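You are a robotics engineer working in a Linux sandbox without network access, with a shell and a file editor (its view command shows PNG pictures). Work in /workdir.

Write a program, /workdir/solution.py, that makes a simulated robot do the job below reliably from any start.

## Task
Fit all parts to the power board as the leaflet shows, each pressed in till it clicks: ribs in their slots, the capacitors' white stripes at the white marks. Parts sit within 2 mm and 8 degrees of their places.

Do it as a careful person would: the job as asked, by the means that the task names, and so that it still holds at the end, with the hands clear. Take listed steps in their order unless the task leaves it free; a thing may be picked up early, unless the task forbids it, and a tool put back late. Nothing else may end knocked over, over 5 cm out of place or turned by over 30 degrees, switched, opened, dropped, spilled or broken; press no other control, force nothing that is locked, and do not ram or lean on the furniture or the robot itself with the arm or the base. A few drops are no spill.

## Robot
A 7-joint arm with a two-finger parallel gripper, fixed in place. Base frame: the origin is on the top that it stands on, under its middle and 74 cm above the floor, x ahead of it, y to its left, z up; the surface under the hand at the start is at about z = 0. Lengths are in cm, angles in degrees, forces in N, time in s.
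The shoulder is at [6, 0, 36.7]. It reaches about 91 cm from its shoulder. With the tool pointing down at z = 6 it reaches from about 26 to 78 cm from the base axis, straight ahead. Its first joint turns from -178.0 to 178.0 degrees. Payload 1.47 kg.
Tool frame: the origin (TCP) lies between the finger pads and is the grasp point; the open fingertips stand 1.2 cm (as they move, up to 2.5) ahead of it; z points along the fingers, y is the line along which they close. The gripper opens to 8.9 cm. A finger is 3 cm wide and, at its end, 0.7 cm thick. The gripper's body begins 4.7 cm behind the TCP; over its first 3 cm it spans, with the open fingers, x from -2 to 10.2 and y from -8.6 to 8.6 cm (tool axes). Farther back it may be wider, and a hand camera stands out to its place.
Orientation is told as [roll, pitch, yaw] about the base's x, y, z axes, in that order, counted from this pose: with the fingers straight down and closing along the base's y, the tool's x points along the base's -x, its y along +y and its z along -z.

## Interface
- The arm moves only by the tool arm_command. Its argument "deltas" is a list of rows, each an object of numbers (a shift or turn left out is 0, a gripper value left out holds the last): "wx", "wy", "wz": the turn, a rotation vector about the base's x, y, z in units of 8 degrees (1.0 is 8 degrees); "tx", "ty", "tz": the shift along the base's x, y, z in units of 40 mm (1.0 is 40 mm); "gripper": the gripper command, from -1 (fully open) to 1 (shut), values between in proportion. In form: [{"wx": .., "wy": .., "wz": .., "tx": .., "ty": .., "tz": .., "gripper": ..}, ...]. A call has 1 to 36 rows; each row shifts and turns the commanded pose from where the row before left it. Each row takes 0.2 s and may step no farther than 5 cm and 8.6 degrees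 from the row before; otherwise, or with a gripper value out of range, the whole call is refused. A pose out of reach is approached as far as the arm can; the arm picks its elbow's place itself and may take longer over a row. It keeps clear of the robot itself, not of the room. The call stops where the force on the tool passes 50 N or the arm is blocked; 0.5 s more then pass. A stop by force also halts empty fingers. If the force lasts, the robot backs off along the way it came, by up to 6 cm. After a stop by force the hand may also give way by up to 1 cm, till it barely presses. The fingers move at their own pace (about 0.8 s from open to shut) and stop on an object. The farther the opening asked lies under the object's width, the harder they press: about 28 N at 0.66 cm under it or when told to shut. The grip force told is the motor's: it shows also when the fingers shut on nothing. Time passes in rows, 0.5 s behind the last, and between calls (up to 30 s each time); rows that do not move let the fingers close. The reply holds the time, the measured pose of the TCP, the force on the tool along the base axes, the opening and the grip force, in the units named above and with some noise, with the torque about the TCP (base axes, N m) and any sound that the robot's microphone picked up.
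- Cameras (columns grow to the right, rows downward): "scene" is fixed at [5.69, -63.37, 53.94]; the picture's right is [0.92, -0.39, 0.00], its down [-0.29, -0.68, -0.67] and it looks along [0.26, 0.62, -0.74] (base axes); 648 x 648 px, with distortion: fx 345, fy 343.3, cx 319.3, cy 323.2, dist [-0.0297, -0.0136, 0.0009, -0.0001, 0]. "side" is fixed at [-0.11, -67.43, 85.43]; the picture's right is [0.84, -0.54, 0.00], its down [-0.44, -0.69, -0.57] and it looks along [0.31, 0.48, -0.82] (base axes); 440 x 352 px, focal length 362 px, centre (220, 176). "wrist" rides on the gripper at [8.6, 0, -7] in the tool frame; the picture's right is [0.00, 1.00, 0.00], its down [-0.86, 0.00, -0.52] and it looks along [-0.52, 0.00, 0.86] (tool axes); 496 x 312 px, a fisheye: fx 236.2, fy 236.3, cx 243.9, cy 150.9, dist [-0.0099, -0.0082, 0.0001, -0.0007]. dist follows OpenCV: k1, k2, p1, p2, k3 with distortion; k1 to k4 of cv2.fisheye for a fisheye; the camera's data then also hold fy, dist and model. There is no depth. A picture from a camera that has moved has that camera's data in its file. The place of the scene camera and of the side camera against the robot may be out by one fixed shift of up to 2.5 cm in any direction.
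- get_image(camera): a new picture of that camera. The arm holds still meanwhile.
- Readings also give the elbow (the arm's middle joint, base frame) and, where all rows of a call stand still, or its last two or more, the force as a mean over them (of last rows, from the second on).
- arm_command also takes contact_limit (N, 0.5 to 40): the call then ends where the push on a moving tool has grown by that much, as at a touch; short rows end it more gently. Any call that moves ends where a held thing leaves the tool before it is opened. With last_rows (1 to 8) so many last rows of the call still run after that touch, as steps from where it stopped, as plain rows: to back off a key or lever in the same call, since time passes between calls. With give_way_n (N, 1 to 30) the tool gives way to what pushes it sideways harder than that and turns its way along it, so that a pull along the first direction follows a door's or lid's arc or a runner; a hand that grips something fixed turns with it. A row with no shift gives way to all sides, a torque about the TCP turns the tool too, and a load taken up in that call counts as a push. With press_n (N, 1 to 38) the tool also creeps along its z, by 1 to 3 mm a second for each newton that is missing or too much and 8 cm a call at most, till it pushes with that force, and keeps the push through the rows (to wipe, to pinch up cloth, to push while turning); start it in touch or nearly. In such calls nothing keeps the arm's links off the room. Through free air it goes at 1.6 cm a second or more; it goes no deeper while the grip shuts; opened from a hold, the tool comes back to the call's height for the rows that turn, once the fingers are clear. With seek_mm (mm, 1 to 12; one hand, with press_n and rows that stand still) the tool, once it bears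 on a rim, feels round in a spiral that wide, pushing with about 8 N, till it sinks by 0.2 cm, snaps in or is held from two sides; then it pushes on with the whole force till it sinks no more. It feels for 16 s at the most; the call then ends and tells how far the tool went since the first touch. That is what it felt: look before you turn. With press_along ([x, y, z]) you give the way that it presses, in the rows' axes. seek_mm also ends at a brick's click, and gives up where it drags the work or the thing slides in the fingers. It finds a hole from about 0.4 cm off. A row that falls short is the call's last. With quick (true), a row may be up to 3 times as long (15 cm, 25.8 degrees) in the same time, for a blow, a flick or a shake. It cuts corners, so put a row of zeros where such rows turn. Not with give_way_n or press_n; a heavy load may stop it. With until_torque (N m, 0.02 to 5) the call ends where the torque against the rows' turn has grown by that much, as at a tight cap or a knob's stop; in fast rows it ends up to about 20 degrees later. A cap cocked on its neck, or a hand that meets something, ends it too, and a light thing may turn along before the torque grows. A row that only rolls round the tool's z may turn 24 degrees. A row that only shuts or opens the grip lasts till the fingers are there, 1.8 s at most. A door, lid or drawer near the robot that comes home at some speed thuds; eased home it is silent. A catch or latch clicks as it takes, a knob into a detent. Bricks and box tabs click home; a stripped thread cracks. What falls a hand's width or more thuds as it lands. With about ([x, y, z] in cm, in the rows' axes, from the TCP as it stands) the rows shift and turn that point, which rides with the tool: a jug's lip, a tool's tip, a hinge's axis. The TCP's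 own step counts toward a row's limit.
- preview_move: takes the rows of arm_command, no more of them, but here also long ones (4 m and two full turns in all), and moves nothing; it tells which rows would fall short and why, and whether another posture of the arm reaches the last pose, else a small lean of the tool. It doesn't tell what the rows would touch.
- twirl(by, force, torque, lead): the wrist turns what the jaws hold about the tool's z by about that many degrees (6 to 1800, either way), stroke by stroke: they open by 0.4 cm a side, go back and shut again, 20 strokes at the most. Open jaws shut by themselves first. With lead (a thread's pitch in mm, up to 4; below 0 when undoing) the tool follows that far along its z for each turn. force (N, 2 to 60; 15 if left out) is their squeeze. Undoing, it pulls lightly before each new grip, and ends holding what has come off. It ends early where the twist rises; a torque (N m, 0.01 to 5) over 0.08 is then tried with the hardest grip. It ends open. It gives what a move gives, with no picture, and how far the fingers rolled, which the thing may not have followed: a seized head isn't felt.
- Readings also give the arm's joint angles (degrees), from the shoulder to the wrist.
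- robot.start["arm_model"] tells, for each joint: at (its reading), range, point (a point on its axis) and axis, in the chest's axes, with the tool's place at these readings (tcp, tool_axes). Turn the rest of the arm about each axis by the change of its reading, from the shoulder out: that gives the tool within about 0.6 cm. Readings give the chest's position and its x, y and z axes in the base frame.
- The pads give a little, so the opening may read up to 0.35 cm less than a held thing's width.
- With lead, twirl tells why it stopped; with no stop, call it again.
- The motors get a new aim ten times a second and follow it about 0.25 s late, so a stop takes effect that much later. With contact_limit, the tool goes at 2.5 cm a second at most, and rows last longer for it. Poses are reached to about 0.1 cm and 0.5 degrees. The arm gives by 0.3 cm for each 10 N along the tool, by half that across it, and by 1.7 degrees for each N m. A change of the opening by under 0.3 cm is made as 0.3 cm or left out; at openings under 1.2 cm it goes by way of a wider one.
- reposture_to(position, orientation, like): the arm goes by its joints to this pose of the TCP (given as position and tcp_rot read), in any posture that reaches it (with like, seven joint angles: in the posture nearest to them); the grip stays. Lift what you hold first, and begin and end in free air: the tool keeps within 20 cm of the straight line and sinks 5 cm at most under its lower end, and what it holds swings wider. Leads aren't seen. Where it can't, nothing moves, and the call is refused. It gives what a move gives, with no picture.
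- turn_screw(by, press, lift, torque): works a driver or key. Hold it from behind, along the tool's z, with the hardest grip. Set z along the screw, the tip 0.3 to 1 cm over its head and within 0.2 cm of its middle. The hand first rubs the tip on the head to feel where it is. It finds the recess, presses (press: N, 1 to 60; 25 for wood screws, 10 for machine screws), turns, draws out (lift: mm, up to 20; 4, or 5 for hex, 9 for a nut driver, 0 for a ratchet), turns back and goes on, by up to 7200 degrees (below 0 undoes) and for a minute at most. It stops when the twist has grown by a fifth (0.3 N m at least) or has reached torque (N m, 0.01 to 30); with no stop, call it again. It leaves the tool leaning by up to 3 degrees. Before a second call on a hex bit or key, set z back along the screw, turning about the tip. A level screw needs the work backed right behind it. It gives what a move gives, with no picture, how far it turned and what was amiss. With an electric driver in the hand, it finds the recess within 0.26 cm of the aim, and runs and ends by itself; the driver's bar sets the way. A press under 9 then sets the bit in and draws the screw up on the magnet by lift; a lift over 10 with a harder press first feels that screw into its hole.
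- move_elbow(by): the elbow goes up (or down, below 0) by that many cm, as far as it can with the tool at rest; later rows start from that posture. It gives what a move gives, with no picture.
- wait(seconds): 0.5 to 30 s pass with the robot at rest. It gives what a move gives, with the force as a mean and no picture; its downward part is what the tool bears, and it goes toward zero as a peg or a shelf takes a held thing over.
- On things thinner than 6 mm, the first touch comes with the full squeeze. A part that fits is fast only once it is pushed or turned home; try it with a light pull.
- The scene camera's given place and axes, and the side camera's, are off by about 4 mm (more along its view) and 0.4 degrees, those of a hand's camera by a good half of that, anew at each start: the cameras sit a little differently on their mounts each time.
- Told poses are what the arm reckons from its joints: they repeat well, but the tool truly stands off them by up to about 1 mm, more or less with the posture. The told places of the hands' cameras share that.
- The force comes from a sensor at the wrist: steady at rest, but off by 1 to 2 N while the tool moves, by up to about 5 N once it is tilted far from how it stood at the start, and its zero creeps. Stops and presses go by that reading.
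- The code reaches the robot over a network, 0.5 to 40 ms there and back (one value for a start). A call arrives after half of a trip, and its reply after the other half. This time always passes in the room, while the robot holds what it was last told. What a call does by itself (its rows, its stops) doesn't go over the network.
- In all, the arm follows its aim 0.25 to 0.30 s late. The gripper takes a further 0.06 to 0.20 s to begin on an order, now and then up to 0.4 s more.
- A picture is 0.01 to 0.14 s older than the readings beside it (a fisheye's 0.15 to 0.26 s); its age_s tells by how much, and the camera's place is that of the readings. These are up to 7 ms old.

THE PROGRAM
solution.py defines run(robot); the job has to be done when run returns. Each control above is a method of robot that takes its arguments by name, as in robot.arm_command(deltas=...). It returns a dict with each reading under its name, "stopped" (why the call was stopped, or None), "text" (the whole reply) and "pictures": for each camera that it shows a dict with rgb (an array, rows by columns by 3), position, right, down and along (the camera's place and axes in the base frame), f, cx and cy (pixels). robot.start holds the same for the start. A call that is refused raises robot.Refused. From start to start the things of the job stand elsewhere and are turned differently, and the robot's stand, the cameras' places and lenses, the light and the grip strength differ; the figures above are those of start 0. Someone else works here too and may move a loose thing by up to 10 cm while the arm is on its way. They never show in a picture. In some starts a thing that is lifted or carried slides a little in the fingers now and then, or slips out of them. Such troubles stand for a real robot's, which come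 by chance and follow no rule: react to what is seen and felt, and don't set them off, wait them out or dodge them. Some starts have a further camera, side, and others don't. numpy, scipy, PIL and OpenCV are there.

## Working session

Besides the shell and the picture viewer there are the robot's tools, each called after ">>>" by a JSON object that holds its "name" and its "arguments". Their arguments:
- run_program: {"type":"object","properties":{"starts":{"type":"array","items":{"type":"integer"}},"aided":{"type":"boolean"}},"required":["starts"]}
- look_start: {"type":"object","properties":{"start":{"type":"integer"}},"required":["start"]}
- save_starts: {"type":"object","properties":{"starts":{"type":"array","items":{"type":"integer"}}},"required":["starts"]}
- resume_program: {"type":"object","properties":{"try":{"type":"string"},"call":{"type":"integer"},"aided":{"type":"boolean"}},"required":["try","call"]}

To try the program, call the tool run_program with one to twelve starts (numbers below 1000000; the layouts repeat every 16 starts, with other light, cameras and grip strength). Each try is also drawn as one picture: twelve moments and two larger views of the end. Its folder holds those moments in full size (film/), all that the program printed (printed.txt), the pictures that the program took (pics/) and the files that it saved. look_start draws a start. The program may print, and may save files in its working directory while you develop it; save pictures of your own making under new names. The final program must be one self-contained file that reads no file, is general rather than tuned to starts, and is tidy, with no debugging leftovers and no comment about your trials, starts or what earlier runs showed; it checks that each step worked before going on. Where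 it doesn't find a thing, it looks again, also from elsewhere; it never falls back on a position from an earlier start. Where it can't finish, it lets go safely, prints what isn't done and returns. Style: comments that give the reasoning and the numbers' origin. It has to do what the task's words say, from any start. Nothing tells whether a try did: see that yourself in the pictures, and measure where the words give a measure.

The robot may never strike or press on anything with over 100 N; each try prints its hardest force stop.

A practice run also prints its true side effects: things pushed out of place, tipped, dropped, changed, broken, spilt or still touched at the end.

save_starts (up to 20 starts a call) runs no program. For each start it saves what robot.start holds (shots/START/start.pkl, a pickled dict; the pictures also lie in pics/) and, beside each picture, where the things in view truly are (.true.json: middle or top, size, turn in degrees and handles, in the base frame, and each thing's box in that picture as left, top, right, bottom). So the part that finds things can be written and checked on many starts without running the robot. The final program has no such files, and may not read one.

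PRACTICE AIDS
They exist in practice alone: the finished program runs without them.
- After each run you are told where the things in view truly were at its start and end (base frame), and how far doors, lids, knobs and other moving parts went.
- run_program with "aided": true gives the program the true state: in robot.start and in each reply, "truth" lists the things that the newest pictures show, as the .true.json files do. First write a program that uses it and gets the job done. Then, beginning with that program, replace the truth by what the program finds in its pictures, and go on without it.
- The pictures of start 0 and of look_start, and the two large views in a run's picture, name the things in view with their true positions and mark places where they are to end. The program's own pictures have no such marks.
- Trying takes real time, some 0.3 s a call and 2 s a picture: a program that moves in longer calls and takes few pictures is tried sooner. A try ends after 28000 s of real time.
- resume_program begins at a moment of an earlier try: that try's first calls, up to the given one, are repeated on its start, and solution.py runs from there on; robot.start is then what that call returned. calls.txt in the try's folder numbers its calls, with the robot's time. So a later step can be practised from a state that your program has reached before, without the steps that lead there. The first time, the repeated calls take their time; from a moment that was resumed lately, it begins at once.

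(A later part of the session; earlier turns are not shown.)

```bash
cd /workdir/dev; cat src/30_arm.py
```

```text
# ------------------------------------------------------------------------------ arm

WIDEST = 8.88
CAMERA = pose((8.6, 0, -7), np.array([[0, 1, 0], [-0.8568, 0, -0.5156], [-0.5156, 0, 0.8568]]).T)


def tip_reach(opening):
    """How far the fingertips stand ahead of the TCP: they swing on links (from pictures)."""
    return np.interp(opening, (0, 1.3, 2.2, 3.1, 4.4, 6.7, WIDEST), (2.43, 2.53, 2.53, 2.48, 2.37, 1.96, 1.23))


def finger_solids(inner, outer):
    """The space that the fingers sweep between two openings, in the tool frame."""
    tip = max(tip_reach(inner), tip_reach(outer))
    return [box(1.5, (s * inner / 2, s * (outer / 2 + thick)), (tip - back, tip - front), BLACK)
            for s in (-1, 1) for thick, front, back in ((0.68, 0, 1.7), (1.3, 1.7, 4.2))]


def bulk_solids(opening):
    """The four links and the body's front; then body, wrist and camera (from the scene camera)."""
    links = [box(1.6, (s * opening / 2, s * (opening / 2 + out)), z, BLACK)
             for s in (-1, 1) for out, z in ((2.6, (-3.4, -1.5)), (4.2, (-7.5, -3.4)))]
    return [*links, box(2.5, 5.5, (-8, -4.7), WHITE), box(3.7, 5.2, (-18, -8), WHITE), box(3.7, 3.7, (-26, -18), WHITE),
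            box((-5.4, -2.5), 1.7, (-12.5, -8), BLACK), box((3.7, 8), 1, (-13, -8.5), BLACK),
            box(1.6, 1.6, (-2.6, 0.3), BLACK).placed(CAMERA)]


def carry_all(poses, points):
    """Points (n x 3) under each of many poses (m x 4 x 4)."""
    return points @ np.swapaxes(poses[:, :3, :3], 1, 2) + poses[:, None, :3, 3]


@functools.lru_cache(maxsize=None)
def hand_points(inner, outer):
    return skin(finger_solids(inner, outer), 0.6), skin(bulk_solids(outer), 2.0)


class Room:
    """A map of the height of everything: of solids, and of ground that is a coarser such map.
    What is clear of it can also go straight up."""

    CELL, SPAN = 0.15, 105

    def __init__(self, solids, ground=np.zeros((1, 1))):
        size = round(2 * self.SPAN / self.CELL)
        self.maps = {0: cv2.resize(np.float32(ground), (size, size), interpolation=cv2.INTER_NEAREST)}
        for solid in solids:
            i, j = self.cells(carry(solid.T, CORNERS * solid.half))
            window = np.s_[i.min():i.max() + 1, j.min():j.max() + 1]
            x, y = (np.mgrid[window] + 0.5) * self.CELL - self.SPAN
            drop, _ = solid.hit((x, y, 200.0), np.float32(-Z).reshape(3, 1, 1))
            np.maximum(self.maps[0][window], 200 - drop, out=self.maps[0][window])

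    def cells(self, points):
        return [np.clip(((points[..., k] + self.SPAN) / self.CELL).astype(int), 0, len(self.maps[0]) - 1)
                for k in (0, 1)]

    def height(self, points, within=0.0):
        """The greatest height within that distance of each point."""
        n = int(round(within / self.CELL))
        if n not in self.maps:
            self.maps[n] = cv2.dilate(self.maps[0], np.ones((2 * n + 1, 2 * n + 1), np.uint8))
        return self.maps[n][tuple(self.cells(points))]

    def clear(self, poses, points, beside, below):
        placed = carry_all(poses, points)
        return np.all(placed[..., 2] >= self.height(placed, beside) + below, 1)

    def takes_hand(self, tools, inner, outer, margin):
        """Which tool poses keep the fingers a margin off everything, and the rest further."""
        fingers, bulk = hand_points(round(inner, 1), round(outer, 1))
        ok = self.clear(tools, fingers, margin, max(0.17, 0.7 * margin))
        ok[ok] = self.clear(tools[ok], bulk, 0.45 + margin, 0.35 + margin)
        return ok

    def takes_arm(self, joints):
        """joints: the places of the seven joints, for many postures. A link's radius is 5.5; the
        forearm's end is thicker, and it shifts with the elbow, whose place the robot picks."""
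        share = np.linspace(0, 1, 6)[:, None, None, None]
        ends = joints[:, [3, 4, 6]]
        along = ends[:, :2] * share + ends[:, 1:] * (1 - share)
        links = np.all(along[..., 2] >= self.height(along, 5.5) + 6.5, (0, 2))
        return links & (ends[:, 1, 2] >= self.height(ends[:, 1], 7) + 9)


def turns(axis, degrees):
    return Rotation.from_rotvec(np.radians(degrees)[..., None] * axis).as_matrix()


class Chain:
    """The arm's kinematics. Stretched upright, its joints turn about z, y, z, y, z, y, z."""

    def __init__(self, start):
        model, chest = start["arm_model"], pose(start["chest position"], np.array(start["chest axes"]).T)
        self.zero = np.array(model["at"])
        self.points = carry(chest, model["point"])
        self.axes = unit(np.array(model["axis"]) @ chest[:3, :3].T)
        self.tool = chest @ pose(model["tcp"], Rotation.from_matrix(np.array(model["tool_axes"]).T).as_matrix())
        tools, joints = self.forward(np.zeros((1, 7)))
        self.upright, (self.shoulder, elbow, wrist) = tools[0], joints[0, [1, 3, 4]]
        self.upper, self.fore, self.hand = elbow - self.shoulder, wrist - elbow, tools[0, :3, 3] - wrist
        # Ten degrees inside the ranges; further where the arm would be straight or fold on itself.
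        self.low, self.high = np.array(model["range"]).T + [[10], [-10]]
        self.low[3], self.high[3], self.low[4], self.high[4] = 32, 153, -140, 140

    def forward(self, postures):
        """The tool's pose and the joints' places for each posture."""
        T, joints = np.tile(np.eye(4), (len(postures), 1, 1)), []
        for point, axis, angle in zip(self.points, self.axes, (postures - self.zero).T):
            joints.append(carry_all(T, point[None])[:, 0])
            T[:, :3, :3] = T[:, :3, :3] @ turns(axis, angle)
            T[:, :3, 3] = joints[-1] - T[:, :3, :3] @ point
        return T @ self.tool, np.stack(joints, 1)

    def postures(self, tool, step=4.0):
        """All postures that reach a pose, for the last joint taken in steps.

        That joint fixes the wrist's place, whose distance fixes the elbow's bend; the
        forearm must then be square to the sixth axis, which leaves two solutions.
        """
        q7 = np.tile(np.arange(self.low[6], self.high[6], step), 2)
        R6 = tool[:3, :3] @ self.upright[:3, :3].T @ turns(Z, -q7)
        span = tool[:3, 3] - R6 @ self.hand - self.shoulder
        a, b = np.linalg.norm(self.upper), np.linalg.norm(self.fore)
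        bend = (np.sum(span ** 2, 1) - a * a - b * b) / (2 * a * b)
        q4 = np.degrees(np.arccos(np.clip(bend, -1, 1))) + heading(self.upper[::-2]) - heading(self.fore[::-2])
        local = turns(Y, -q4) @ self.upper + self.fore
        span6 = np.einsum("nji,nj->ni", R6, span)
        ratio = local[:, 2] / np.hypot(span6[:, 0], span6[:, 2])
        branch = np.repeat([1, -1], len(q7) // 2)
        q6 = np.degrees(branch * np.arccos(np.clip(ratio, -1, 1)) - np.arctan2(span6[:, 0], span6[:, 2]))
        R5 = R6 @ turns(Y, -q6)
        span5 = np.einsum("nji,nj->ni", R5, span)
        q5 = heading(local.T) - heading(span5.T)
        R3 = R5 @ turns(Z, -q5) @ turns(Y, -q4)
        q1, q3 = np.degrees(np.arctan2(R3[:, 1, 2], R3[:, 0, 2])), np.degrees(np.arctan2(R3[:, 2, 1], -R3[:, 2, 0]))
        q = np.stack([q1, lean(R3[:, :, 2]), q3, q4, q5, q6, q7], 1)
        q = np.stack([q, q * [1, -1, 1, 1, 1, 1, 1] + [180, 0, 180, 0, 0, 0, 0]])       # the shoulder's two ways
        q = (q + 180) % 360 - 180
        # An arm that is wound round the back of its base can only come back past the pole.
        plain = (np.abs(q[..., 2]) < 120) & (np.abs(q[..., 0] - heading(span.T)) < 150)
        return q[plain & (np.abs(bend) < 1) & (np.abs(ratio) < 1) & np.all((q >= self.low) & (q <= self.high), -1)]

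    def best(self, tool, room, near=None, step=4.0):
        """The easiest posture for a pose and its cost, or (None, inf)."""
        q = self.postures(tool, step)
        if not len(q):
            return None, np.inf
        joints = self.forward(q)[1]
        cost = np.where(room.takes_arm(joints), np.sum((q[:, [2, 4]] / [90, 90]) ** 2, 1), np.inf)
        cost += 3 * (room.height(joints[:, 3], 11) > joints[:, 3, 2])       # the elbow needs room to move, too
        cost += np.sum(((q[:, [3, 5, 6]] - [95, 45, 0]) / [60, 100, 165]) ** 4, 1)
        # Keep the elbow from behind the base, and leave it some bend in hand to lift the tool.
        cost += np.maximum(-25 - q[:, 1], 0) / 15 + np.maximum(np.abs(q[:, 3] - 93) - 53, 0) / 7
        if near is not None:
            cost += np.abs(q - near).max(1) / 100
        return q[cost.argmin()] if np.isfinite(cost.min()) else None, cost.min()


def line(A, B, pace=4.5, swing=8.0):
    """Poses from after A to B, a row apart."""
    distance, angle = apart(B, A)
    n = max(1, int(np.ceil(max(distance / pace, angle / swing))))
    return np.array([nudged(A, offset(B, A) * k / n) for k in range(1, n + 1)])


class Arm:
    """Moves the hand. aim: the commanded pose. load: points of what it holds (tool frame).
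    clicks: how many the microphone has heard. zero: what the force sensor reads in free air."""

    def __init__(self, robot):
        self.robot, self.chain = robot, Chain(robot.start)
        self.opening, self.load, self.clicks, self.dice = WIDEST, None, 0, np.random.default_rng(0)
        self.note(robot.start)
        self.aim, self.zero = self.tool, self.force

    def note(self, reply):
        turned = Rotation.from_euler("xyz", reply["tcp_rot"], degrees=True).as_matrix()
        self.tool, self.joints = pose(reply["position"], turned @ DOWN), np.array(reply["joint angles"])
        self.width = reply["gripper_width"]
        self.force = np.array(reply.get("mean force", reply["contact_force"]))
        self.clicks += any(row.startswith("heard") and ("snap" in row or "click" in row)
                           for row in reply["text"].splitlines())
        self.stopped, self.short = reply["stopped"], "out of reach" in reply["text"]

    def follow(self, poses, rest=0, **options):
        """Go through poses a row each, then rest for some rows; tells why it was stopped."""
        grip = float(np.clip(1 - 2 * self.opening / WIDEST, -1, 1))
        steps = [offset(B, A) / np.repeat([4, np.radians(8)], 3) for A, B in zip([self.aim, *poses], poses)]
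        rows = [dict(zip(("tx", "ty", "tz", "wx", "wy", "wz"), map(float, step)), gripper=grip) for step in steps]
        rows += [{"gripper": grip}] * rest
        for first in range(0, len(rows), 36):
            self.note(self.robot.arm_command(deltas=rows[first:first + 36], **options))
            due = [self.aim, *poses[:first + 36]][-1]
            if self.short and not self.stopped and np.any(np.greater(apart(self.tool, due), (0.3, 1.5))):
                self.stopped = "the arm falls short"
            if self.stopped:
                break
        self.aim = self.tool if self.stopped or "press_n" in options else due
        return self.stopped

    def glide(self, target, pace=4.5, **options):
        return self.follow(line(self.aim, target, pace), **options)

    def settle(self, target):
        """Correct what is off by more than the arm's own steps allow (0.12 cm, 0.5 degrees)."""
        for _ in range(3):
            error = offset(self.tool, target)
            off = np.abs(error) > np.repeat([0.085, np.radians(0.45)], 3)
            if not off.any():
                break
            self.aim = nudged(target, np.where(off, error, offset(self.aim, target)))
            self.must(self.glide(target, rest=1))

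    def set_opening(self, opening):
        self.opening = min(opening, WIDEST)
        self.follow([], rest=1)

    def press(self, force, **options):
        """Push down gently, giving way sideways so that a part can follow its socket."""
        force = float(np.clip(self.zero[2] + force, 1, 38))
        return self.follow([], rest=6, press_n=force, press_along=[0, 0, -1], give_way_n=1, **options)

    def bear_down(self, force, lowest):
        """Push straight down till a click, or up to a force, or till the tool is as low as that.

        The arm gives by 1 cm for 13 N and creeps outward by half as much, which would tip a
        part over. So it goes in steps that allow for this, each making good the last one's
        drift and yielding by 1 cm for 30 N from the side. If it sinks under 22 N or more
        without a click, the fingers are sliding down what they hold and would strike the socket.
        """
        start, before, clicks = self.tool, self.tool, self.clicks
        down = -Z - 0.5 * unit((start[:3, 3] - self.chain.shoulder) * [1, 1, 0])
        for _ in range(20):
            felt, sunk, before = self.force - self.zero, (before - self.tool)[2, 3], self.tool
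            sliding = self.load is not None and felt[2] > 22 and sunk > 0.2
            if self.clicks > clicks or felt[2] > force or self.tool[2, 3] < lowest or sliding:
                break
            step = offset(start, self.tool) * [0.7, 0.7, 0, 0.7, 0.7, 0.7]
            step[:3] += felt * [0.7, 0.7, 0] / 30 + down * np.clip((force - felt[2]) / 25, 0.15, 0.4)
            if self.follow([nudged(self.aim, step)], rest=2):
                break
        self.glide(self.tool, pace=1.0, rest=1)

    @staticmethod
    def must(stopped):
        if stopped:
            raise Trouble(stopped)

    def free(self, tools, room, margin):
        widths = (self.width, self.width) if self.load is not None else sorted((self.width, self.opening))
        ok = room.takes_hand(tools, *widths, margin)
        return ok.all() and (self.load is None or room.clear(tools, self.load, margin, margin).all())

    def climb(self, tool, posture, room):
        """The way up from a pose: (clearance of hand and load, pose, posture) every 2 cm.
        Where the arm would fold or stretch too far it also leads outward or inward."""
        points = np.vstack([*hand_points(2.0, 2.0)] + ([] if self.load is None else [self.load]))
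        way = [(carry(tool, points)[:, 2].min(), tool, posture)]
        while way[-1][0] < 30:
            clearance, tool, posture = way[-1]
            easier = unit((tool[:3, 3] - self.chain.shoulder) * [1, 1, 0]) * np.sign(posture[3] - 90)
            for aside in (0, 1, 2.5, 4):
                higher = shifted(tool, 2 * Z + aside * easier)
                reached = self.nearest(higher, posture, 35)
                if reached is not None and (not aside or self.free(line(tool, higher, 1.0), room, 0.15)):
                    way.append((clearance + 2, higher, reached))
                    break
            else:
                break
        return way

    def travel(self, target, room, lifts=4):
        """Go to a pose: up, across as low as is safe (what slips out falls less far), down."""
        goal, _ = self.chain.best(target, room, self.joints, step=1.0)
        if goal is None:
            raise Trouble("out of reach")
        ways = self.climb(self.aim, self.joints, room), self.climb(target, goal, room)
        for height in (1.5, 3.5, 6.5, 9.5, 14, 20, 30):
            up, down = (way[:1 + sum(step[0] < height for step in way)] for way in ways)
            (_, start, first), (_, end, last) = up[-1], down[-1]
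            lift, sink = [step[1] for step in up[1:]], [step[1] for step in down[-2::-1]]
            straight = self.nearest(end, first, 45)
            if straight is not None and np.abs(straight - last).max() < 25:
                if self.free(line(start, end, 1.0, 2.0), room, 1.0):
                    # The arm follows late, so it waits a row at each corner.
                    over = line(start, end, pace=4.5 if self.load is None else 2.5)
                    return self.must(self.follow(lift + lift[-1:] + [*over, end] + sink, rest=1))
            route = (self.load is not None and self.low_route(first, last, room)
                     or self.route(first, last, room, tries=0 if height < 6 else 30 if height < 30 else 300))
            if route:
                if lift or self.load is None and abs(self.width - self.opening) > 0.3:
                    self.must(self.follow(lift, rest=1))
                if all(self.swing(posture, room) for posture in route):
                    return self.must(self.follow([*line(self.aim, end)] + sink, rest=1))
                if lifts:
                    return self.travel(target, room, lifts - 1)
                break
        if not lifts or ways[0][-1][0] >= 30:
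            raise Trouble("no free way")
        # Near the ends of its joints the robot may still find a way up that climb doesn't.
        self.glide(shifted(self.tool, 4 * Z), pace=1.0, rest=1)
        self.aim = self.tool
        return self.travel(target, room, lifts - 1)

    def nearest(self, tool, posture, within):
        """The posture that rows would lead to from a given one, if one is within so many degrees."""
        q = self.chain.postures(tool, step=1.0)
        change = np.linalg.norm(q - posture, axis=1)
        return q[change.argmin()] if len(q) and change.min() < within else None

    def sweep(self, first, last):
        return self.chain.forward(np.linspace(first, last, int(np.abs(last - first).max() / 2) + 2))

    def passes(self, first, last, room, margin=1.2, berth=3.5):
        """The robot may end in a posture 20 degrees off the one asked for, which moves the middle
        of a swing of over 40 degrees by 1 cm or more: there it needs a wider berth."""
        tools, joints = self.sweep(first, last)
        middle = tools[len(tools) // 4:-len(tools) // 4] if np.abs(last - first).max() > 40 else tools[:0]
        return room.takes_arm(joints).all() and self.free(tools, room, margin) and self.free(middle, room, berth)

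    def route(self, first, last, room, tries):
        """Postures to pass on a free way. Where the tool would dip or swing wide on the direct
        one, some are tried at random beside it, the nearest first."""
        if self.passes(first, last, room):
            return [last]
        if not (self.passes(first, first, room) and self.passes(last, last, room)):
            return None
        for spread in np.linspace(5, 45, 300)[:tries]:
            shares = np.sort(self.dice.uniform(0.1, 0.9, (1 + (spread > 12), 1)), 0)
            aside = spread * self.dice.normal(size=7) * [0.5, 1, 0.5, 1, 0.5, 1, 0.3]
            stops = [first, *np.clip(first + shares * (last - first) + aside, self.chain.low, self.chain.high), last]
            if all(self.passes(a, b, room) for a, b in zip(stops, stops[1:])):
                return stops[1:]
        return None

    def low_route(self, first, last, room):
        """Postures to pass with a load, in short stages and as low as is free, so that it neither falls
        far nor flies if it slips out. The hand turns as on the direct way, but goes evenly round the base."""
        direct = np.linspace(first, last, int(np.abs(last - first).max() / 15) + 2)
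        tools, foot = self.chain.forward(direct)[0], self.chain.shoulder * [1, 1, 0]
        out = tools[:, :3, 3] - foot
        polar = np.c_[across(out, 0), np.unwrap(heading(out.T), period=360), out[:, 2]]
        stops = [first]
        for n, (radius, azimuth, height) in enumerate(np.linspace(polar[0], polar[-1], len(direct))[1:-1], 1):
            for rise, wider in itertools.product(np.arange(0, 12, 1.5), (0, 4, -4, 8)):
                place = foot + turn(Z, azimuth) @ (radius + wider, 0, height + rise)
                posture = self.nearest(pose(place, tools[n, :3, :3]), (direct[n] + stops[-1]) / 2, 60)
                if posture is not None and self.passes(stops[-1], posture, room):
                    if n < len(direct) - 2 or self.passes(posture, last, room):
                        stops.append(posture)
                        break
            else:
                return None
        return stops[1:] + [last] if self.passes(stops[-1], last, room) else None

    def swing(self, posture, room, depth=0):
        """Go by the joints; in halves where the robot would find the tool's way too curved. The arm
        picks its elbow's place itself, so the way is checked anew; tells whether it was still free."""
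        if not self.passes(self.joints, posture, room, 0.9, 0.9):
            return False
        tools, _ = self.sweep(self.joints, posture)
        places = tools[:, :3, 3]
        astray = np.linalg.norm(places - np.linspace(places[0], places[-1], len(places)), axis=1).max()
        if depth >= 3 or astray < 15 and places[:, 2].min() > min(places[0, 2], places[-1, 2]) - 3:
            angles = Rotation.from_matrix(tools[-1, :3, :3] @ DOWN).as_euler("xyz", degrees=True)
            try:
                self.note(self.robot.reposture_to(position=places[-1].tolist(), orientation=angles.tolist(),
                                                  like=posture.tolist()))
                self.aim = self.tool if self.stopped else tools[-1]
                self.must(self.stopped)
                return True
            except self.robot.Refused as refusal:
                if depth >= 3:
                    raise Trouble(str(refusal)) from refusal
        return self.swing((self.joints + posture) / 2, room, depth + 1) and self.swing(posture, room, depth + 1)
```

```bash
cd /workdir/dev; for s in 127 128 129 130 131 132 133 134 135 137 138; do echo "== $s"; grep '!!' ../runs/037_start$s/log.txt | cut -c1-130; done; echo == 136; grep '!!' ../runs/037_start136/log.txt | cut -c1-130
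```

```text
== 127
 839 !! ring choke: stopped in row 3: the held thing left the tool; the commanded pose is now the measured one
1596 !! long terminal block: it isn't where it was
1793 !! All parts are fitted.
== 128
1646 !! All parts are fitted.
== 129
 864 !! relay: out of reach
1750 !! All parts are fitted.
== 130
 910 !! relay: it doesn't go home
1169 !! orange fuse: it isn't where it was
1742 !! All parts are fitted.
== 131
 589 !! ring choke: the fingers can't get at it
1121 !! No view from there: no free way
1121 !! No view from there: no free way
1121 !! No view from there: no free way
1121 !! No view from there: no free way
1473 !! All parts are fitted.
== 132
 420 !! capacitor: the held thing left the tool; the commanded pose is now the measured one
1183 !! orange fuse: it isn't where it was
1566 !! All parts are fitted.
== 133
 832 !! No view from there: the arm falls short
1648 !! orange fuse: it isn't where it was
1713 !! orange fuse: it isn't where it was
1985 !! long terminal block: it found no way there; nothing moved
2161 !! All parts are fitted.
== 134
 483 !! capacitor: the held thing left the tool; the commanded pose is now the measured one
1662 !! All parts are fitted.
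== 135
1114 !! orange fuse: it isn't where it was
1365 !! short terminal block: the grip is 1.39 wide, not 2.20
1666 !! All parts are fitted.
== 137
 271 !! capacitor: the held thing left the tool; the commanded pose is now the measured one
 650 !! capacitor: stopped in row 19: the held thing left the tool; the commanded pose is now the measured one
1601 !! All parts are fitted.
== 138
 940 !! relay: it doesn't go home
1050 !! No view from there: no free way
1131 !! No close look: can't get a view
1288 !! yellow fuse: out of reach
1491 !! orange fuse: the arm falls short
1835 !! All parts are fitted.
== 136
 231 !! capacitor: stopped in row 2: the held thing left the tool; the commanded pose is now the measured one
 668 !! capacitor: the held thing left the tool; the commanded pose is now the measured one
 778 !! capacitor: the held thing left the tool; the commanded pose is now the measured one
 903 !! capacitor: it's nowhere to be seen
1006 !! capacitor: it's nowhere to be seen
1126 !! capacitor: it's nowhere to be seen
1238 !! capacitor: it's nowhere to be seen
1238 !! GIVEN UP the capacitor can't be fitted
1343 !! capacitor: it's nowhere to be seen
1442 !! capacitor: it's nowhere to be seen
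1573 !! capacitor: it's nowhere to be seen
1661 !! capacitor: it's nowhere to be seen
1661 !! GIVEN UP the capacitor can't be fitted
1861 !! ring choke: it doesn't go home
2650 !! All parts are fitted.
```

```bash
cd /workdir/dev; grep -n "GIVEN UP" -B8 -A8 xlog.py | head -50; for s in 130 132 133 135; do echo == $s; grep -B3 -A4 "isn't where" ../runs/037_start$s/log.txt | cut -c1-170; done
```

```text
109-    finally:
110-        j=ST['job']
111-        m='END fitted %d troubles %d sim %.0f real %.0f'%(sum(bool(p.socket) for p in j.bench.parts),ST.get('bad',0)-1,ST['reply']['time_s'],time.time()-ST['t0']); say(m); builtins.print(m)
112-        pickle.dump(LOG,open('log.pkl','wb')); pickle.dump((j.bench.bare,j.bench.table,j.bench.clutter),open('table.pkl','wb'))
113-_fl=Job.fill
114-def _fill2(s,so):
115-    try: return _fl(s,so)
116-    except Trouble as t:
117:        print('GIVEN UP',t); s.empty_hand(); ST.setdefault('gave',[]).append(so); return Part(FUSE_20,pose(),False)
118-Job.fill=_fill2
119-
120-_es=Job.empty_sockets
121-Job.empty_sockets=lambda s:[so for so in _es(s) if so not in ST.get('gave',[])]
== 130
1157   let go at [ 35.33 -30.86   4.22] f [-1. -2.  0.]
1160 SOCKET 10 orange fuse real 1264
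1160 TAKE orange fuse at [  7. -29.   3.] cost 3.7 w 0.8 mg 0.60 lean 0->0 board FINAL
1169 !! orange fuse: it isn't where it was
1194 EXAMINE [  7. -29.   3.] #107-109 orang  []
1222 SURVEY #119 mount [-0.16  0.21 -0.25][-0.1  0.1  0.3] ['[ 30.96 -34.04  -0.  ][ -0.   -0.2 179.6]', '[  4.73 -25.88  -0.  ][  0.    0.  152.7]', '[ 54.81 -32.81  -0.
1222 TAKE orange fuse at [  7. -29.   3.] cost 3.8 w 0.8 mg 0.60 lean 5->0 board FINAL
1238   hover #119 moved [-0.    0.06 -0.  ] 
== 132
1172   let go at [ 40.05 -28.15   3.94] f [-1. -1.  4.]
1174 SOCKET 12 orange fuse real 1413
1174 TAKE orange fuse at [  2. -33.   3.] cost 2.8 w 0.8 mg 0.60 lean 0->0 board FINAL
1183 !! orange fuse: it isn't where it was
1198 EXAMINE [  2. -33.   3.] #111-113 orang  []
1229 SURVEY #123 mount [-0.12 -0.03 -0.19][0.1 0.  0.4] ['[ 30.94 -33.96  -0.  ][ -0.1  -0.1 179.7]', '[  4.07 -35.89  -0.  ][  0.    0.  163.5]', '[ 54.71 -32.71  -0.  ]
1229 TAKE orange fuse at [  2. -33.   3.] cost 2.9 w 0.8 mg 0.60 lean 0->0 board FINAL
1243   hover #123 moved [-0.01 -0.01  0.  ] 
== 133
1631   let go at [48.44 15.54  4.13] f [2. 1. 2.]
1634 SOCKET 12 orange fuse real 1906
1634 TAKE orange fuse at [ 22. -13.   3.] cost 6.2 w 0.8 mg 0.60 lean 15->15 board FINAL
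1648 !! orange fuse: it isn't where it was
1663 EXAMINE [ 22. -13.   3.] #155-157 orang  []
1697 SURVEY #167 mount [-0.07  0.06  0.27][ 0.   0.3 -0.1] ['[46.03  4.94  0.  ][   0.1   -0.1 -135. ]', '[ 26.11 -11.95  -0.  ][   0.     0.  -126.2]', '[58.59 30.04 -0.
1697 TAKE orange fuse at [ 22. -13.   3.] cost 6.2 w 0.8 mg 0.60 lean 15->15 board FINAL
1713 !! orange fuse: it isn't where it was
1729 EXAMINE [ 22. -13.   3.] #168-170 orang  []
1757 SURVEY #180 mount [-0.07  0.06  0.27][ 0.   0.3 -0.1] ['[46.03  4.94  0.  ][   0.1   -0.1 -135. ]', '[ 26.11 -11.95  -0.  ][   0.     0.  -126.2]', '[58.59 30.04 -0.
1757 TAKE orange fuse at [ 22. -13.   3.] cost 6.1 w 2.9 mg 0.60 lean 15->15 board FINAL
1776   hover #180 moved [ 0.03  0.   -0.  ] 
== 135
1102   let go at [ 35.37 -30.74   4.13] f [2. 0. 2.]
1104 SOCKET 10 orange fuse real 1268
1104 TAKE orange fuse at [  6. -31.   3.] cost 3.5 w 0.8 mg 0.60 lean 0->0 board FINAL
1114 !! orange fuse: it isn't where it was
1132 EXAMINE [  6. -31.   3.] #102-104 orang  []
1162 SURVEY #114 mount [ 0.04  0.13 -0.15][-0.1  0.1  0.3] ['[ 30.99 -33.98  -0.  ][ -0.   -0.2 179.7]', '[  3.77 -28.46  -0.  ][  0.    0.  161.9]', '[ 54.8  -32.66  -0.
1162 TAKE orange fuse at [  6. -31.   3.] cost 3.5 w 0.8 mg 0.60 lean 0->0 board FINAL
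1177   hover #114 moved [-0.02  0.02  0.  ] 
```

```bash
cd /workdir/dev; echo == 138; awk '$1>=900 && $1<=1520' ../runs/037_start138/log.txt | grep -v "hover\|socket #\|hold #" | cut -c1-170 | head -90
```

```text
== 138
 907   socket d [ 0.25 -0.29] e 0.53
 912   touch f [0. 0. 1.] off [ 0.03 -0.05  0.79] 
 913   press f [-2. -1. 12.] off [ 0.16 -0.    0.79] 
 929   seek 3 f [-0. -1.  9.] off [-0.4   0.21  0.58]  it sank and bears again, or
 938   bear  7@0.73 14@0.72 20@0.71 26@0.70 27@0.48 1@0.48 side N 1 drift 0.04 rot 0.6
 938   let go at [55.67 14.68  4.62] f [-1.  1.  0.]
 940 !! relay: it doesn't go home
 951 EXAMINE [56. 15.  4.] #95-97 relay  []
 951 TAKE relay at [56. 15.  5.] cost 1.2 w 2.8 mg 0.60 lean 1->0 board FINAL
 967   took w 2.81 grip 27
 970   socket d [ 0.05 -0.04] e 0.62
 974   touch f [-2. -1.  2.] off [-0.08 -0.09  1.13] 
 976   press f [-3. -2. 10.] off [-0.08 -0.1   0.68] 
 982     heard: snap
 984   bear  10@0.80 15@0.81 20@0.72 19@0.22 3@0.22 side N 3 drift 0.09 rot 1.1
 984   let go at [55.66 14.63  4.36] f [1. 2. 3.]
 986 SOCKET 6 relay real 1206
 999 EXAMINE [14. 31.  5.] #100-102  []
1018 EXAMINE [71. 10.  3.] #103-105  []
1031 EXAMINE [ 54. -23.   2.] #106-108  [('bla', 0.66), ('bla', 0.36)]
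1050 !! No view from there: no free way
1064 EXAMINE [ 51. -21.   2.] #109-112  [('bla', 0.71), ('bla', 0.58)]
1113 SURVEY #122 mount [ 0.    0.23 -0.64][-0.2  0.4 -0. ] ['[49.7   8.37 -0.01][   0.2   -0.1 -135.2]', '[27.02 -4.38 -0.  ][   0.     0.  -127.9]', '[65.62 26.07 -0.  ]
1131 EXAMINE [50.  8.  4.] #122-124  []
1131 !! No close look: can't get a view
1142 EXAMINE [45. 33.  1.] #125-127 relay  []
1142 TAKE relay at [45. 32.  1.] cost 7.6 w 2.8 mg 0.60 lean 45->45 table[34. 36.] up
1155   took w 2.81 grip 27
1174   touch f [-0.  0.  1.] off [ 0.03 -0.04 -0.04] 
1174   let go at [34.53 35.96  1.86] f [-1.  0.  0.]
1177 TAKE relay at [34. 36.  2.] cost 2.0 w 2.8 mg 0.60 lean 0->0 board FINAL
1186   took w 2.81 grip 28
1194   socket d [-0.08 -0.02] e 0.56
1199   touch f [-0. -1.  0.] off [-0.   -0.05  1.31] 
1201   press f [-3. -2. 10.] off [ 0.04 -0.07  0.6 ] 
1206     heard: snap
1207   bear  10@0.74 18@0.73 17@0.31 0@0.22 side N 4 drift 0.06 rot 0.6
1207   let go at [52.58 11.54  4.36] f [ 2.  2. -0.]
1209 SOCKET 7 control card real 1460
1209 TAKE control card at [ 30. -11.   3.] cost 2.9 w 0.2 mg 0.60 lean 0->0 board FINAL
1222   took w 0.20 grip 24
1238   socket d [-0.08 -0.05] e 0.51
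1242   touch f [0. 0. 1.] off [0.01 0.01 0.89] 
1244     heard: snap
1244   press f [-1.  1.  8.] off [ 0.11  0.15 -0.  ] 
1246   let go at [48.57  7.67  4.68] f [0. 2. 2.]
1248 SOCKET 8 driver card real 1489
1248 TAKE driver card at [34. -6.  3.] cost 3.2 w 0.2 mg 0.60 lean 0->0 board FINAL
1260   took w 0.20 grip 24
1278   socket d [-0.07 -0.09] e 0.58
1282   touch f [ 0.  1. -3.] off [0.06 0.12 0.52] 
1284     heard: snap
1284   press f [-3.  1. 10.] off [ 0.04  0.13 -0.03] 
1286   let go at [43.83  2.94  4.67] f [0. 1. 2.]
1288 SOCKET 9 yellow fuse real 1521
1288 TAKE yellow fuse at [27. -8.  3.] cost 5.0 w 2.9 mg 0.60 lean 0->0 board FINAL
1288 !! yellow fuse: out of reach
1305 EXAMINE [27. -8.  3.] #136-138 yello  []
1305 TAKE yellow fuse at [27. -8.  3.] cost 5.7 w 2.9 mg 0.60 lean 15->15 board FINAL
1316   took w 2.89 grip 28
1335   socket d [ 0.03 -0.11] e 0.71
1340   touch f [ 0.  0. -0.] off [-0.01 -0.04  1.31] 
1341   press f [-2. -1.  8.] off [-0.04 -0.03  0.54] 
1348     heard: snap
1349   bear  10@0.68 17@0.60 22@0.54 20@0.14 -0@0.14 side N 4 drift 0.05 rot 0.4
1349   let go at [50.53 13.6   4.07] f [1. 2. 0.]
1351 SOCKET 10 orange fuse real 1571
1389 EXAMINE [30. -3.  3.] #141-143 orang  []
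1389 TAKE orange fuse at [31. -3.  3.] cost 4.3 w 2.9 mg 0.60 lean 0->0 board FINAL
1397   took w 2.92 grip 28
1412   socket d [-0.08  0.04] e 0.66
1417   touch f [ 1.  0. -3.] off [-0.04 -0.05  1.06] 
1419     heard: snap
1419   press f [-2. -1.  7.] off [-0.03 -0.04  0.05] 
1421   let go at [53.85 17.14  4.11] f [1. 1. 2.]
1424 SOCKET 11 orange fuse real 1631
1424 TAKE orange fuse at [27. -1.  3.] cost 5.5 w 0.8 mg 0.60 lean 15->15 board FINAL
1435   took w 0.86 grip 28
1447   socket d [-0.06 -0.09] e 0.59
1453   touch f [ 0. -0.  1.] off [ 0.01 -0.05  0.66] 
1454   press f [-2. -1. 13.] off [ 0.03 -0.05  0.66] 
1464   seek 3 f [-1. -0.  9.] off [-0.17 -0.08  0.45]  it sank and bears again, or
1470     heard: snap
1472   bear  7@0.61 14@0.59 20@0.56 17@0.14 0@0.14 side N 2 drift 0.06 rot 0.6
1472   let go at [51.81 18.85  4.05] f [-1.  2.  1.]
1474 SOCKET 12 orange fuse real 1670
1474 TAKE orange fuse at [24. -6.  3.] cost 6.1 w 2.9 mg 0.60 lean 15->15 board FINAL
1486   took w 2.89 grip 28
1491 !! orange fuse: the arm falls short
1496   socket d [0.13 0.02] e 0.59
```

```bash
cd /workdir/dev; cat src/00_head.py src/10_models.py src/35_eye.py
```

```text
"""Fit the fifteen parts to the power board, in the leaflet's order.

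Everything is found by laying solid models over the hand camera's pictures. A part that
lies on its side is taken with a leaning hand, stood up, and taken anew from above; then
it is set into its socket by sight and touch and pressed till it clicks.
Lengths are in cm, angles in degrees, forces in N. A pose is a 4 x 4 matrix.
"""
import functools
import itertools

import cv2
import numpy as np
from scipy import ndimage
from scipy.spatial.transform import Rotation

X, Y, Z = np.eye(3)
DOWN = np.diag([-1.0, 1.0, -1.0])       # the tool's axes at roll = pitch = yaw = 0


class Trouble(Exception):
    """A step didn't work out; the caller looks again and tries another way."""


class Moved(Trouble):
    """A thing isn't where it was last seen."""


# ---------------------------------------------------------------------------- poses

def turn(axis, degrees):
    """The rotation matrix about a unit axis."""
    return cv2.Rodrigues(np.radians(degrees) * np.asarray(axis, float))[0]


def pose(at=(0, 0, 0), rotation=None, yaw=0.0):
    T = np.eye(4)
    T[:3, :3] = turn(Z, yaw) if rotation is None else rotation
    T[:3, 3] = at
    return T


def inverse(T):
    return pose(-T[:3, :3].T @ T[:3, 3], T[:3, :3].T)


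def carry(T, points):
    return np.asarray(points, float) @ T[:3, :3].T + T[:3, 3]


def shifted(T, by):
    return pose(T[:3, 3] + by, T[:3, :3])


def nudged(T, step):
    """T shifted by step[:3] and turned about its own origin by step[3:] (radians)."""
    return pose(T[:3, 3] + step[:3], cv2.Rodrigues(np.asarray(step[3:], float))[0] @ T[:3, :3])


def offset(A, B):
    """The step that nudges B to A."""
    return np.r_[A[:3, 3] - B[:3, 3], Rotation.from_matrix(A[:3, :3] @ B[:3, :3].T).as_rotvec()]


def apart(A, B):
    """Distance and angle between two poses."""
    step = offset(A, B)
    return np.linalg.norm(step[:3]), np.degrees(np.linalg.norm(step[3:]))


def unit(v):
    return v / np.maximum(np.linalg.norm(v, axis=-1, keepdims=True), 1e-9)


def heading(v):
    return np.degrees(np.arctan2(v[1], v[0]))


def between(a, b):
    """The angle between two directions."""
    return np.degrees(np.arccos(np.clip(np.sum(unit(a) * unit(b), -1), -1, 1)))


def lean(v):
    return between(v, Z)


def across(a, b):
    """The distance between two places, as seen from above."""
    return np.linalg.norm(np.subtract(a, b)[..., :2], axis=-1)


def levelled(T):
    return pose(T[:3, 3] * [1, 1, 0], yaw=heading(T[:3, 0]))


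CORNERS = np.array(list(itertools.product((-1.0, 1.0), repeat=3)))
QUARTER_TURNS = np.round(Rotation.create_group("O").as_matrix())    # the 24 of a cube


# --------------------------------------------------------------------------- models
# The sizes were measured in close pictures of the things. Colours are as the camera
# shows them on a face turned to the light, in a picture where the table reads TABLE.

TABLE = np.array([120.0, 134.0, 152.0])
BLACK, WHITE, METAL = (50, 50, 54), (225, 225, 222), (175, 178, 184)
GREY, NEST, RESIST, COPPER = (150, 153, 168), (122, 124, 138), (45, 100, 65), (180, 110, 50)
BLUE, GREEN, RED = (45, 70, 170), (70, 170, 85), (175, 48, 52)
ORANGE, YELLOW = (225, 115, 42), (215, 190, 45)


class Solid:
    """A box or, with a bore, a tube round its own z (a cylinder if the bore is 0)."""

    def __init__(self, T, half, colour, bore=None):
        self.T, self.half, self.colour, self.bore = T, np.array(half, float), colour, bore
        self.turned = not np.allclose(T[:3, :3], np.eye(3))

    def placed(self, T):
        return Solid(T @ self.T, self.half, self.colour, self.bore)

    def hit(self, origin, rays):
        """For rays (3 x ...) from an origin: how far each goes, and which face it meets."""
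        o = [origin[k] - self.T[k, 3] for k in range(3)]
        if self.turned:
            R = self.T[:3, :3].astype(np.float32)
            o = [sum(R[j, k] * o[j] for j in range(3)) for k in range(3)]
            rays = np.tensordot(R.T, rays, 1)
        o = [np.float32(v) for v in o]
        half = self.half.astype(np.float32)
        near, far = [], []
        for k in (range(3) if self.bore is None else (2,)):
            per = 1 / (rays[k] + np.float32(1e-12))
            mid, span = -o[k] * per, half[k] * np.abs(per)
            near.append(mid - span)
            far.append(mid + span)
        if self.bore is None:
            t = np.maximum(np.maximum(near[0], near[1]), near[2])
            met = t < np.minimum(np.minimum(far[0], far[1]), far[2])
            face = np.where(t == near[2], 2, t == near[1])
        else:
            flat = rays[0] ** 2 + rays[1] ** 2 + np.float32(1e-12)
            mid = -(o[0] * rays[0] + o[1] * rays[1]) / flat
            miss = (o[0] * rays[1] - o[1] * rays[0]) ** 2 / flat     # squared, from the axis
            if np.all(flat < 1e-9):
                mid, miss = near[0], o[0] ** 2 + o[1] ** 2
            outer = np.sqrt(np.maximum(half[0] ** 2 - miss, 0) / flat)
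            inner = np.sqrt(np.maximum(np.float32(self.bore) ** 2 - miss, 0) / flat)
            t = np.maximum(near[0], mid - outer)
            in_bore = np.abs(t - mid) < inner
            face = np.where(in_bore, 1, 2 * (t == near[0]))
            t = np.where(in_bore, mid + inner, t)
            met = t < np.minimum(far[0], mid + outer)
        return np.where(met & (t > 0), t, np.float32(np.inf)), face


def box(x, y, z, colour):
    """A box; each extent is a pair (from, to) or half a width about 0."""
    low, high = np.array([(-e, e) if np.isscalar(e) else e for e in (x, y, z)], float).T
    return Solid(pose((low + high) / 2), np.abs(high - low) / 2, colour)


def tube(x, y, z, radius, colour, bore=0.0):
    return Solid(pose((x, y, (z[0] + z[1]) / 2)), (radius, radius, (z[1] - z[0]) / 2), colour, bore)


def moved(solids, T):
    return [s.placed(T) for s in solids]


def skin(solids, spacing):
    """Points all over the outside of the solids' boxes."""
    points = []
    for s in solids:
        grid = np.array(list(itertools.product(*[np.linspace(-1, 1, int(2 * h / spacing) + 2) for h in s.half])))
        grid = grid[np.abs(grid).max(1) > 0.999]
        if s.bore is not None:
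            grid[:, :2] /= np.maximum(np.hypot(grid[:, :1], grid[:, 1:2]), 1)
        points.append(carry(s.T, grid * s.half))
    return np.vstack(points)


class Model:
    """Solids, with a number and a colour for each one's three faces."""

    def __init__(self, solids):
        self.solids = solids
        self.corners = np.array([carry(s.T, CORNERS * s.half) for s in solids])
        self.faces = np.arange(3 * len(solids)).reshape(-1, 3)
        self.colours = np.repeat([s.colour for s in solids], 3, axis=0).astype(np.float32)


BANDS = 4       # a lying capacitor's side has so many shades, from its flank to its crest


class Kind(Model):
    """A kind of part. Its origin is its middle (ribs aside), z is up and a rib is at +y.

    half: half its size. hue: the colour that gives it away, that of its first solid, whose
    middle is core. foot: half the size of what goes into a socket, and how deep it goes.
    rib: the rib's x. twofold: it fits either way round.
    """

    def __init__(self, name, half, hue, solids, foot, rib=None, twofold=False):
        super().__init__(solids)
        self.name, self.half, self.hue, self.core = name, np.array(half, float), hue, solids[0].T[:3, 3]
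        self.points = skin(solids, 0.8)
        self.foot, self.depth, self.rib, self.twofold = foot[:2], foot[2], rib, twofold
        # On so small a thing, faces of one colour that look the same way are equally bright.
        sorts = [(solid.colour, solid.bore is None) for solid in solids]
        self.faces = self.faces[[sorts.index(sort) for sort in sorts]]
        self.colours = np.vstack([self.colours, [self.colours[0]] * BANDS])


def capacitor_solids():
    """The sleeve, the lid, the stripe with its tab over the rim and three dashes, and two pins."""
    return [tube(0, 0, (-2.1, 2.42), 1.46, BLUE), tube(0, 0, (-2.1, 2.49), 1.38, BLUE),
            tube(0, 0, (2.4, 2.5), 1.15, METAL),
            box(0.53, (-1.48, -1.3), (-1.95, 2.47), WHITE), box(0.47, (-1.45, -0.85), (2.4, 2.52), WHITE),
            *[box(0.08, (-1.49, -1.4), (z - 0.28, z + 0.28), BLACK) for z in (-0.95, 0.23, 1.41)],
            *[box(0.09, (y - 0.08, y + 0.08), (-2.5, -2.1), METAL) for y in (-0.5, 0.5)]]


def choke_solids():
    ring = [tube(0, 0, (-0.42, 0.42), 1.72, COPPER, bore=0.84), tube(0, 0, (-0.7, 0.7), 1.6, COPPER, bore=0.8)]
    pins = [box((x - 0.08, x + 0.08), (y - 0.08, y + 0.08), (-2.4, -1.97), METAL)
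            for x in (-1.33, 1.33) for y in (-0.41, 0.41)]
    return [*moved(ring, pose((0, 0, 0.6), turn(X, 90))), box(1.88, 1.0, (-1.97, -1.11), BLACK), *pins]


def relay_solids():
    """The case, the rib, four blades, and the lettering on top as three pale strips."""
    blades = [box((x - 0.31, x + 0.31), (y - 0.05, y + 0.05), (-1.9, -0.98), METAL)
              for x in (-0.81, 0.81) for y in (-0.6, 0.6)]
    words = [box(x, y, (1.8, 1.87), (135, 135, 137))
             for x, y in ((0.7, (0.05, 0.38)), ((-1, -0.14), (-0.45, -0.12)), ((0.14, 1), (-0.45, -0.12)))]
    return [box(1.39, 1.19, (-0.98, 1.86), BLACK), box(0.18, (1.1, 1.42), (-0.96, 1.79), WHITE), *blades, *words]


def card_solids(colour):
    """The card, its plug, the chip on its front and the rib on the plug's back."""
    return [box(2.57, 0.1, (-1.07, 2.3), colour), box(2.2, 0.35, (-2.3, -1.07), BLACK),
            box(0.95, (-0.4, 0), (-0.47, 0.73), BLACK), box((-1.35, -1.05), (0.35, 0.55), (-2.3, -1.15), GREY)]


def fuse_solids(colour):
    return [box(1.44, 0.4, (-0.46, 1.7), colour),
            *[box((x - 0.4, x + 0.4), 0.04, (-1.7, -0.46), METAL) for x in (-0.8, 0.8)]]


def terminal_solids(ways):
    """A terminal block has a sunk screw on top and a wire hole in front for each way, 1 apart."""
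    solids = [box(0.5 * ways + 0.11, 0.62, 1.48, GREEN), box(0.17, (0.62, 0.85), (-1.42, 1.32), GREEN)]
    for x in np.arange(ways) - (ways - 1) / 2:
        solids += [tube(x, 0, (1.4, 1.51), 0.27, METAL), tube(x, 0, (1.4, 1.49), 0.33, BLACK),
                   box((x - 0.29, x + 0.29), (-0.63, -0.5), (0.08, 0.84), BLACK)]
    return solids


CAPACITOR = Kind("capacitor", (1.5, 1.5, 2.5), "blue", capacitor_solids(), (1.5, 1.5, 1.33))
CHOKE = Kind("ring choke", (1.9, 1.0, 2.4), "copper", choke_solids(), (1.9, 1.0, 1.07), twofold=True)
RELAY = Kind("relay", (1.4, 1.2, 1.9), "black", relay_solids(), (1.4, 1.2, 1.65), rib=0.0)
CONTROL, DRIVER = (Kind(name, (2.6, 0.35, 2.3), hue, card_solids(colour), (2.2, 0.35, 0.9), rib=-1.2)
                   for name, hue, colour in (("control card", "blue", BLUE), ("driver card", "red", RED)))
FUSE_20, FUSE_40 = (Kind(name, (1.45, 0.4, 1.7), hue, fuse_solids(colour), (1.45, 0.4, 1.86), twofold=True)
                    for name, hue, colour in (("yellow fuse", "yellow", YELLOW), ("orange fuse", "copper", ORANGE)))
SHORT, LONG = (Kind(name, (0.5 * ways + 0.12, 0.65, 1.5), "green", terminal_solids(ways),
                    (0.5 * ways + 0.12, 0.65, 1.08), rib=0.0)
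               for name, ways in (("short terminal block", 2), ("long terminal block", 3)))
CARDS, FUSES, TERMINALS = (CONTROL, DRIVER), (FUSE_20, FUSE_40), (SHORT, LONG)
KINDS = (CAPACITOR, CHOKE, RELAY, CONTROL, DRIVER, FUSE_20, FUSE_40, SHORT, LONG)
HUES = sorted({kind.hue for kind in KINDS}) + ["pure green"]


class Socket:
    """A socket of the board or a nest of a kitting block; floor is its pose in their frame.

    Its walls are 0.2 thick and leave 0.08 of play each side.
    """

    def __init__(self, kind, floor, colour, fitted=True):
        self.kind, self.floor = kind, floor
        self.seat = floor @ pose((0, 0, kind.half[2]))      # the pose of a part that is home
        (a, b), z = np.add(kind.foot, 0.08), (0, kind.depth)
        if kind is CAPACITOR:
            solids = [tube(0, 0, z, a + 0.27, colour, bore=a - 0.02)]
            hull, shade = tube(0, 0, z, a + 0.27, colour), tube(0, 0, (0, 0.02), a, colour)
            marks = [box(0.48, (-1.87, -1.61), (0, z[1] + 0.02), WHITE), box(0.5, (-2.46, -1.94), 0.01, WHITE)]
        else:
            backs = [a] if kind.rib is None else [(-a, kind.rib - 0.21), (kind.rib + 0.21, a)]
            solids = [box((s * a, s * (a + 0.2)), b + 0.2, z, colour) for s in (-1, 1)]
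            solids += [box(a, (-b - 0.2, -b), z, colour)] + [box(x, (b, b + 0.2), z, colour) for x in backs]
            hull, shade = box(a + 0.2, b + 0.2, z, colour), box(a, b, 0.02, colour)
            marks = [box(a, b, 0.02, BLACK)]
            marks += [box((x - 0.25, x + 0.25), 0.1, 0.05, METAL) for x in (-0.46 * a, 0.46 * a)]
        self.solids = moved(solids + (marks if fitted else [shade]), floor)
        self.hull = hull.placed(floor)


class Fixture(Model):
    """The board or a kitting block. Its origin is on the table, under its middle."""

    def __init__(self, name, frame, sockets):
        super().__init__(frame + [solid for socket in sockets for solid in socket.solids])
        self.name, self.frame, self.sockets = name, frame, sockets
        self.hull = frame + [socket.hull for socket in sockets]


def on_board(kind, x, y, colour):
    return Socket(kind, pose((x, y, 2.4)), colour)


def on_block(kind, x, y, yaw=0):
    return Socket(kind, pose((x, y, 0.9), yaw=yaw), NEST, fitted=False)


# The board as the leaflet draws it, capacitors at the back, its sockets in the leaflet's order.
BOARD = Fixture("board", [box(13.4, 8.1, (0, 0.6), METAL), box(12, 7.3, (2.2, 2.4), RESIST),
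                          box((-12.95, -11.5), 8.1, (2.2, 2.64), METAL), box((11.5, 12.95), 8.1, (2.2, 2.64), METAL)],
                [*[on_board(CAPACITOR, x, 4.8, BLACK) for x in (-9.2, -5.0, -0.8, 3.4)],
                 on_board(CHOKE, 8.6, 4.8, WHITE),
                 on_board(RELAY, -8.8, -0.2, BLACK), on_board(RELAY, -4.4, -0.2, BLACK),
                 on_board(CONTROL, 1.4, -0.2, WHITE), on_board(DRIVER, 8.0, -0.2, WHITE),
                 on_board(FUSE_20, -4.4, -3.2, BLACK), on_board(FUSE_40, -9.2, -3.2, BLACK),
                 on_board(FUSE_40, -9.2, -5.9, BLACK), on_board(FUSE_40, -4.4, -5.9, BLACK),
                 on_board(SHORT, 2.2, -4.4, GREEN), on_board(LONG, 8.0, -4.4, GREEN)])
PLATE = box(6.6, 9.2, (0, 0.9), GREY)
RING_BLOCK = Fixture("block with the ring nests", [PLATE],
                     [*[on_block(CAPACITOR, x, y) for x, y in ((-4.2, 6.2), (0, 6.2), (4.2, 6.2), (-4.2, 0))],
                      on_block(CHOKE, 2.15, 0), on_block(RELAY, -2.95, -5.95), on_block(RELAY, 2.95, -5.95, 90)])
CARD_BLOCK = Fixture("block with the cards", [PLATE],
                     [on_block(DRIVER, -3.2, 6.2), on_block(CONTROL, 3.2, 6.2), on_block(FUSE_20, 3.2, 1.9),
                      *[on_block(FUSE_40, x, y) for x, y in ((-3.2, 1.9), (-3.2, -2.2), (3.2, -2.2))],
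                      on_block(LONG, -3.2, -6.4), on_block(SHORT, 3.2, -6.4)])


def looking(target, distance, yaw, slant, above=0.0):
    """The tool pose whose camera sees a point from a distance, along a line that runs towards
    yaw and is slant off the vertical, `above` degrees over the picture's middle."""
    sight = turn(Z, yaw) @ turn(Y, -slant) @ -Z
    R = turn(Z, yaw) @ turn(Y, 31 - slant - above) @ DOWN       # the camera leans in by 31 degrees
    return pose(np.asarray(target) - distance * sight - R @ CAMERA[:3, 3], R)


class Eye:
    """The hand's camera, with what has been found out about its colours and its mount."""

    def __init__(self, arm):
        self.arm, self.gain, self.mount = arm, 1.0, np.eye(4)

    def snap(self):
        view = View(self.arm.robot.get_image(camera="wrist")["pictures"]["wrist"], self.mount, self.gain)
        width = self.arm.width
        view.hand = moved(finger_solids(width, width) + bulk_solids(width)[:5], self.arm.tool)
        return view

    def overlook(self, place, room, furthest=56):
        """A picture of a place from 43 cm up, where the hand passes over the leaflets."""
        foot = self.arm.chain.shoulder * [1, 1, 0]
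        out = (place - foot) * [1, 1, 0]
        tools, costs = [], []
        for radius, twist in itertools.product(np.linspace(38, furthest, 4), range(-90, 91, 30)):
            camera = foot + radius * unit(out) + 43 * Z
            tool = looking(place, np.linalg.norm(place - camera), heading(-out) + twist, 0, 2)
            tilt = np.cross(-Z, unit(place - camera))
            tools.append(shifted(nudged(pose(), np.r_[0, 0, 0, tilt]) @ shifted(tool, -place), place))
            costs.append(abs(radius - np.linalg.norm(out)) / 12 + abs(twist) / 150)
        return self.look_from(np.array(tools), np.array(costs), room)

    def look_at(self, target, room, earlier=(), distances=(17, 22, 28), sides=(), within=0):
        """A close picture of a point, from as new a side as the room and the arm allow;
        if sides are given, from within so many degrees of one of these directions."""
        options = np.array([(distance, yaw, slant, above) for distance in distances for yaw in range(0, 360, 20)
                            for slant, above in ((8, 8), (22, 8), (38, 8), (38, -8), (52, -8))])
        tools = np.array([looking(target, *option) for option in options])
        sights = (tools @ CAMERA)[:, :3, 3] - target
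        costs = (options[:, 0] - distances[0]) / 6 + np.abs(options[:, 2] - 38) / 30 + (options[:, 3] < 0) / 3
        for view in earlier:
            costs += 6 * np.maximum(1 - between(sights, view.T[:3, 3] - target) / 65, 0)
        if len(sides):
            costs += np.maximum(np.min([between(sights, side) for side in sides], 0) - within, 0) / 3
        on_sight = target + sights[:, None] * np.linspace(0.25, 1, 10)[:, None]
        unhidden = np.all(on_sight[..., 2] > room.height(on_sight, 0.9), 1)
        return self.look_from(tools[unhidden], costs[unhidden], room)

    def look_from(self, tools, costs, room):
        """A picture from one of these poses: the cheapest, counting the arm's effort."""
        ranked = []
        for n in sorted(np.flatnonzero(room.takes_hand(tools, WIDEST, WIDEST, 1.3)), key=lambda n: costs[n]):
            if len(ranked) >= 12 and costs[n] > min(ranked)[0] - 0.3:
                break
            effort = self.arm.chain.best(tools[n], room, self.arm.joints, step=8.0)[1]
            if np.isfinite(effort):
                ranked.append((costs[n] + effort / 2, n))
        self.arm.opening = WIDEST
        for _, n in sorted(ranked)[:6]:
            try:
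                self.arm.travel(tools[n], room)
                return self.snap()
            except Trouble as trouble:
                print("No view from there:", trouble)
        raise Trouble("can't get a view")

    def calibrate(self, views, board, others):
        """Find the camera's mount: the one with which all views agree on the board's pose."""
        for within in (1.3, 0.8, 0.4, 0):
            priors = belief([10, 10, 0.03, 0.1, 0.1, 100]), belief([0.3, 0.3, 0.3, 0.4, 0.4, 0.4])
            H = np.kron(np.diag([1, 0]), priors[0]) + np.kron(np.diag([0, 1]), priors[1])
            g = np.r_[priors[0] @ offset(levelled(board), board), priors[1] @ offset(np.eye(4), self.mount)]
            for view in views:
                view.T = view.told @ self.mount
                match = Match(view, BOARD, board, others, slack=0.5 + within)
                start = match.slid_into_place(board, within) if within else board
                fit = align([match], start, np.linspace(1, 0, 6), edges_only=True)
                # The arm's own reckoning adds an error to each view.
                weight = np.linalg.inv(np.linalg.inv(fit.H + np.eye(6)) + np.linalg.inv(RECKONING))
                # A camera that sits further one way sees the board further the other way.
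                R, lever = view.T[:3, :3], np.cross(board[:3, 3] - view.T[:3, 3], np.eye(3))
                J = np.hstack([np.eye(6), -np.block([[R, lever @ R], [0 * R, R]])])
                H, g = H + J.T @ weight @ J, g + J.T @ weight @ offset(fit.T, board)
            change = np.linalg.solve(H, g)
            board, self.mount = nudged(board, change[:6]), nudged(self.mount, change[6:])
        return board


RECKONING = belief([0.04, 0.04, 0.04, 0.08, 0.08, 0.08])
```

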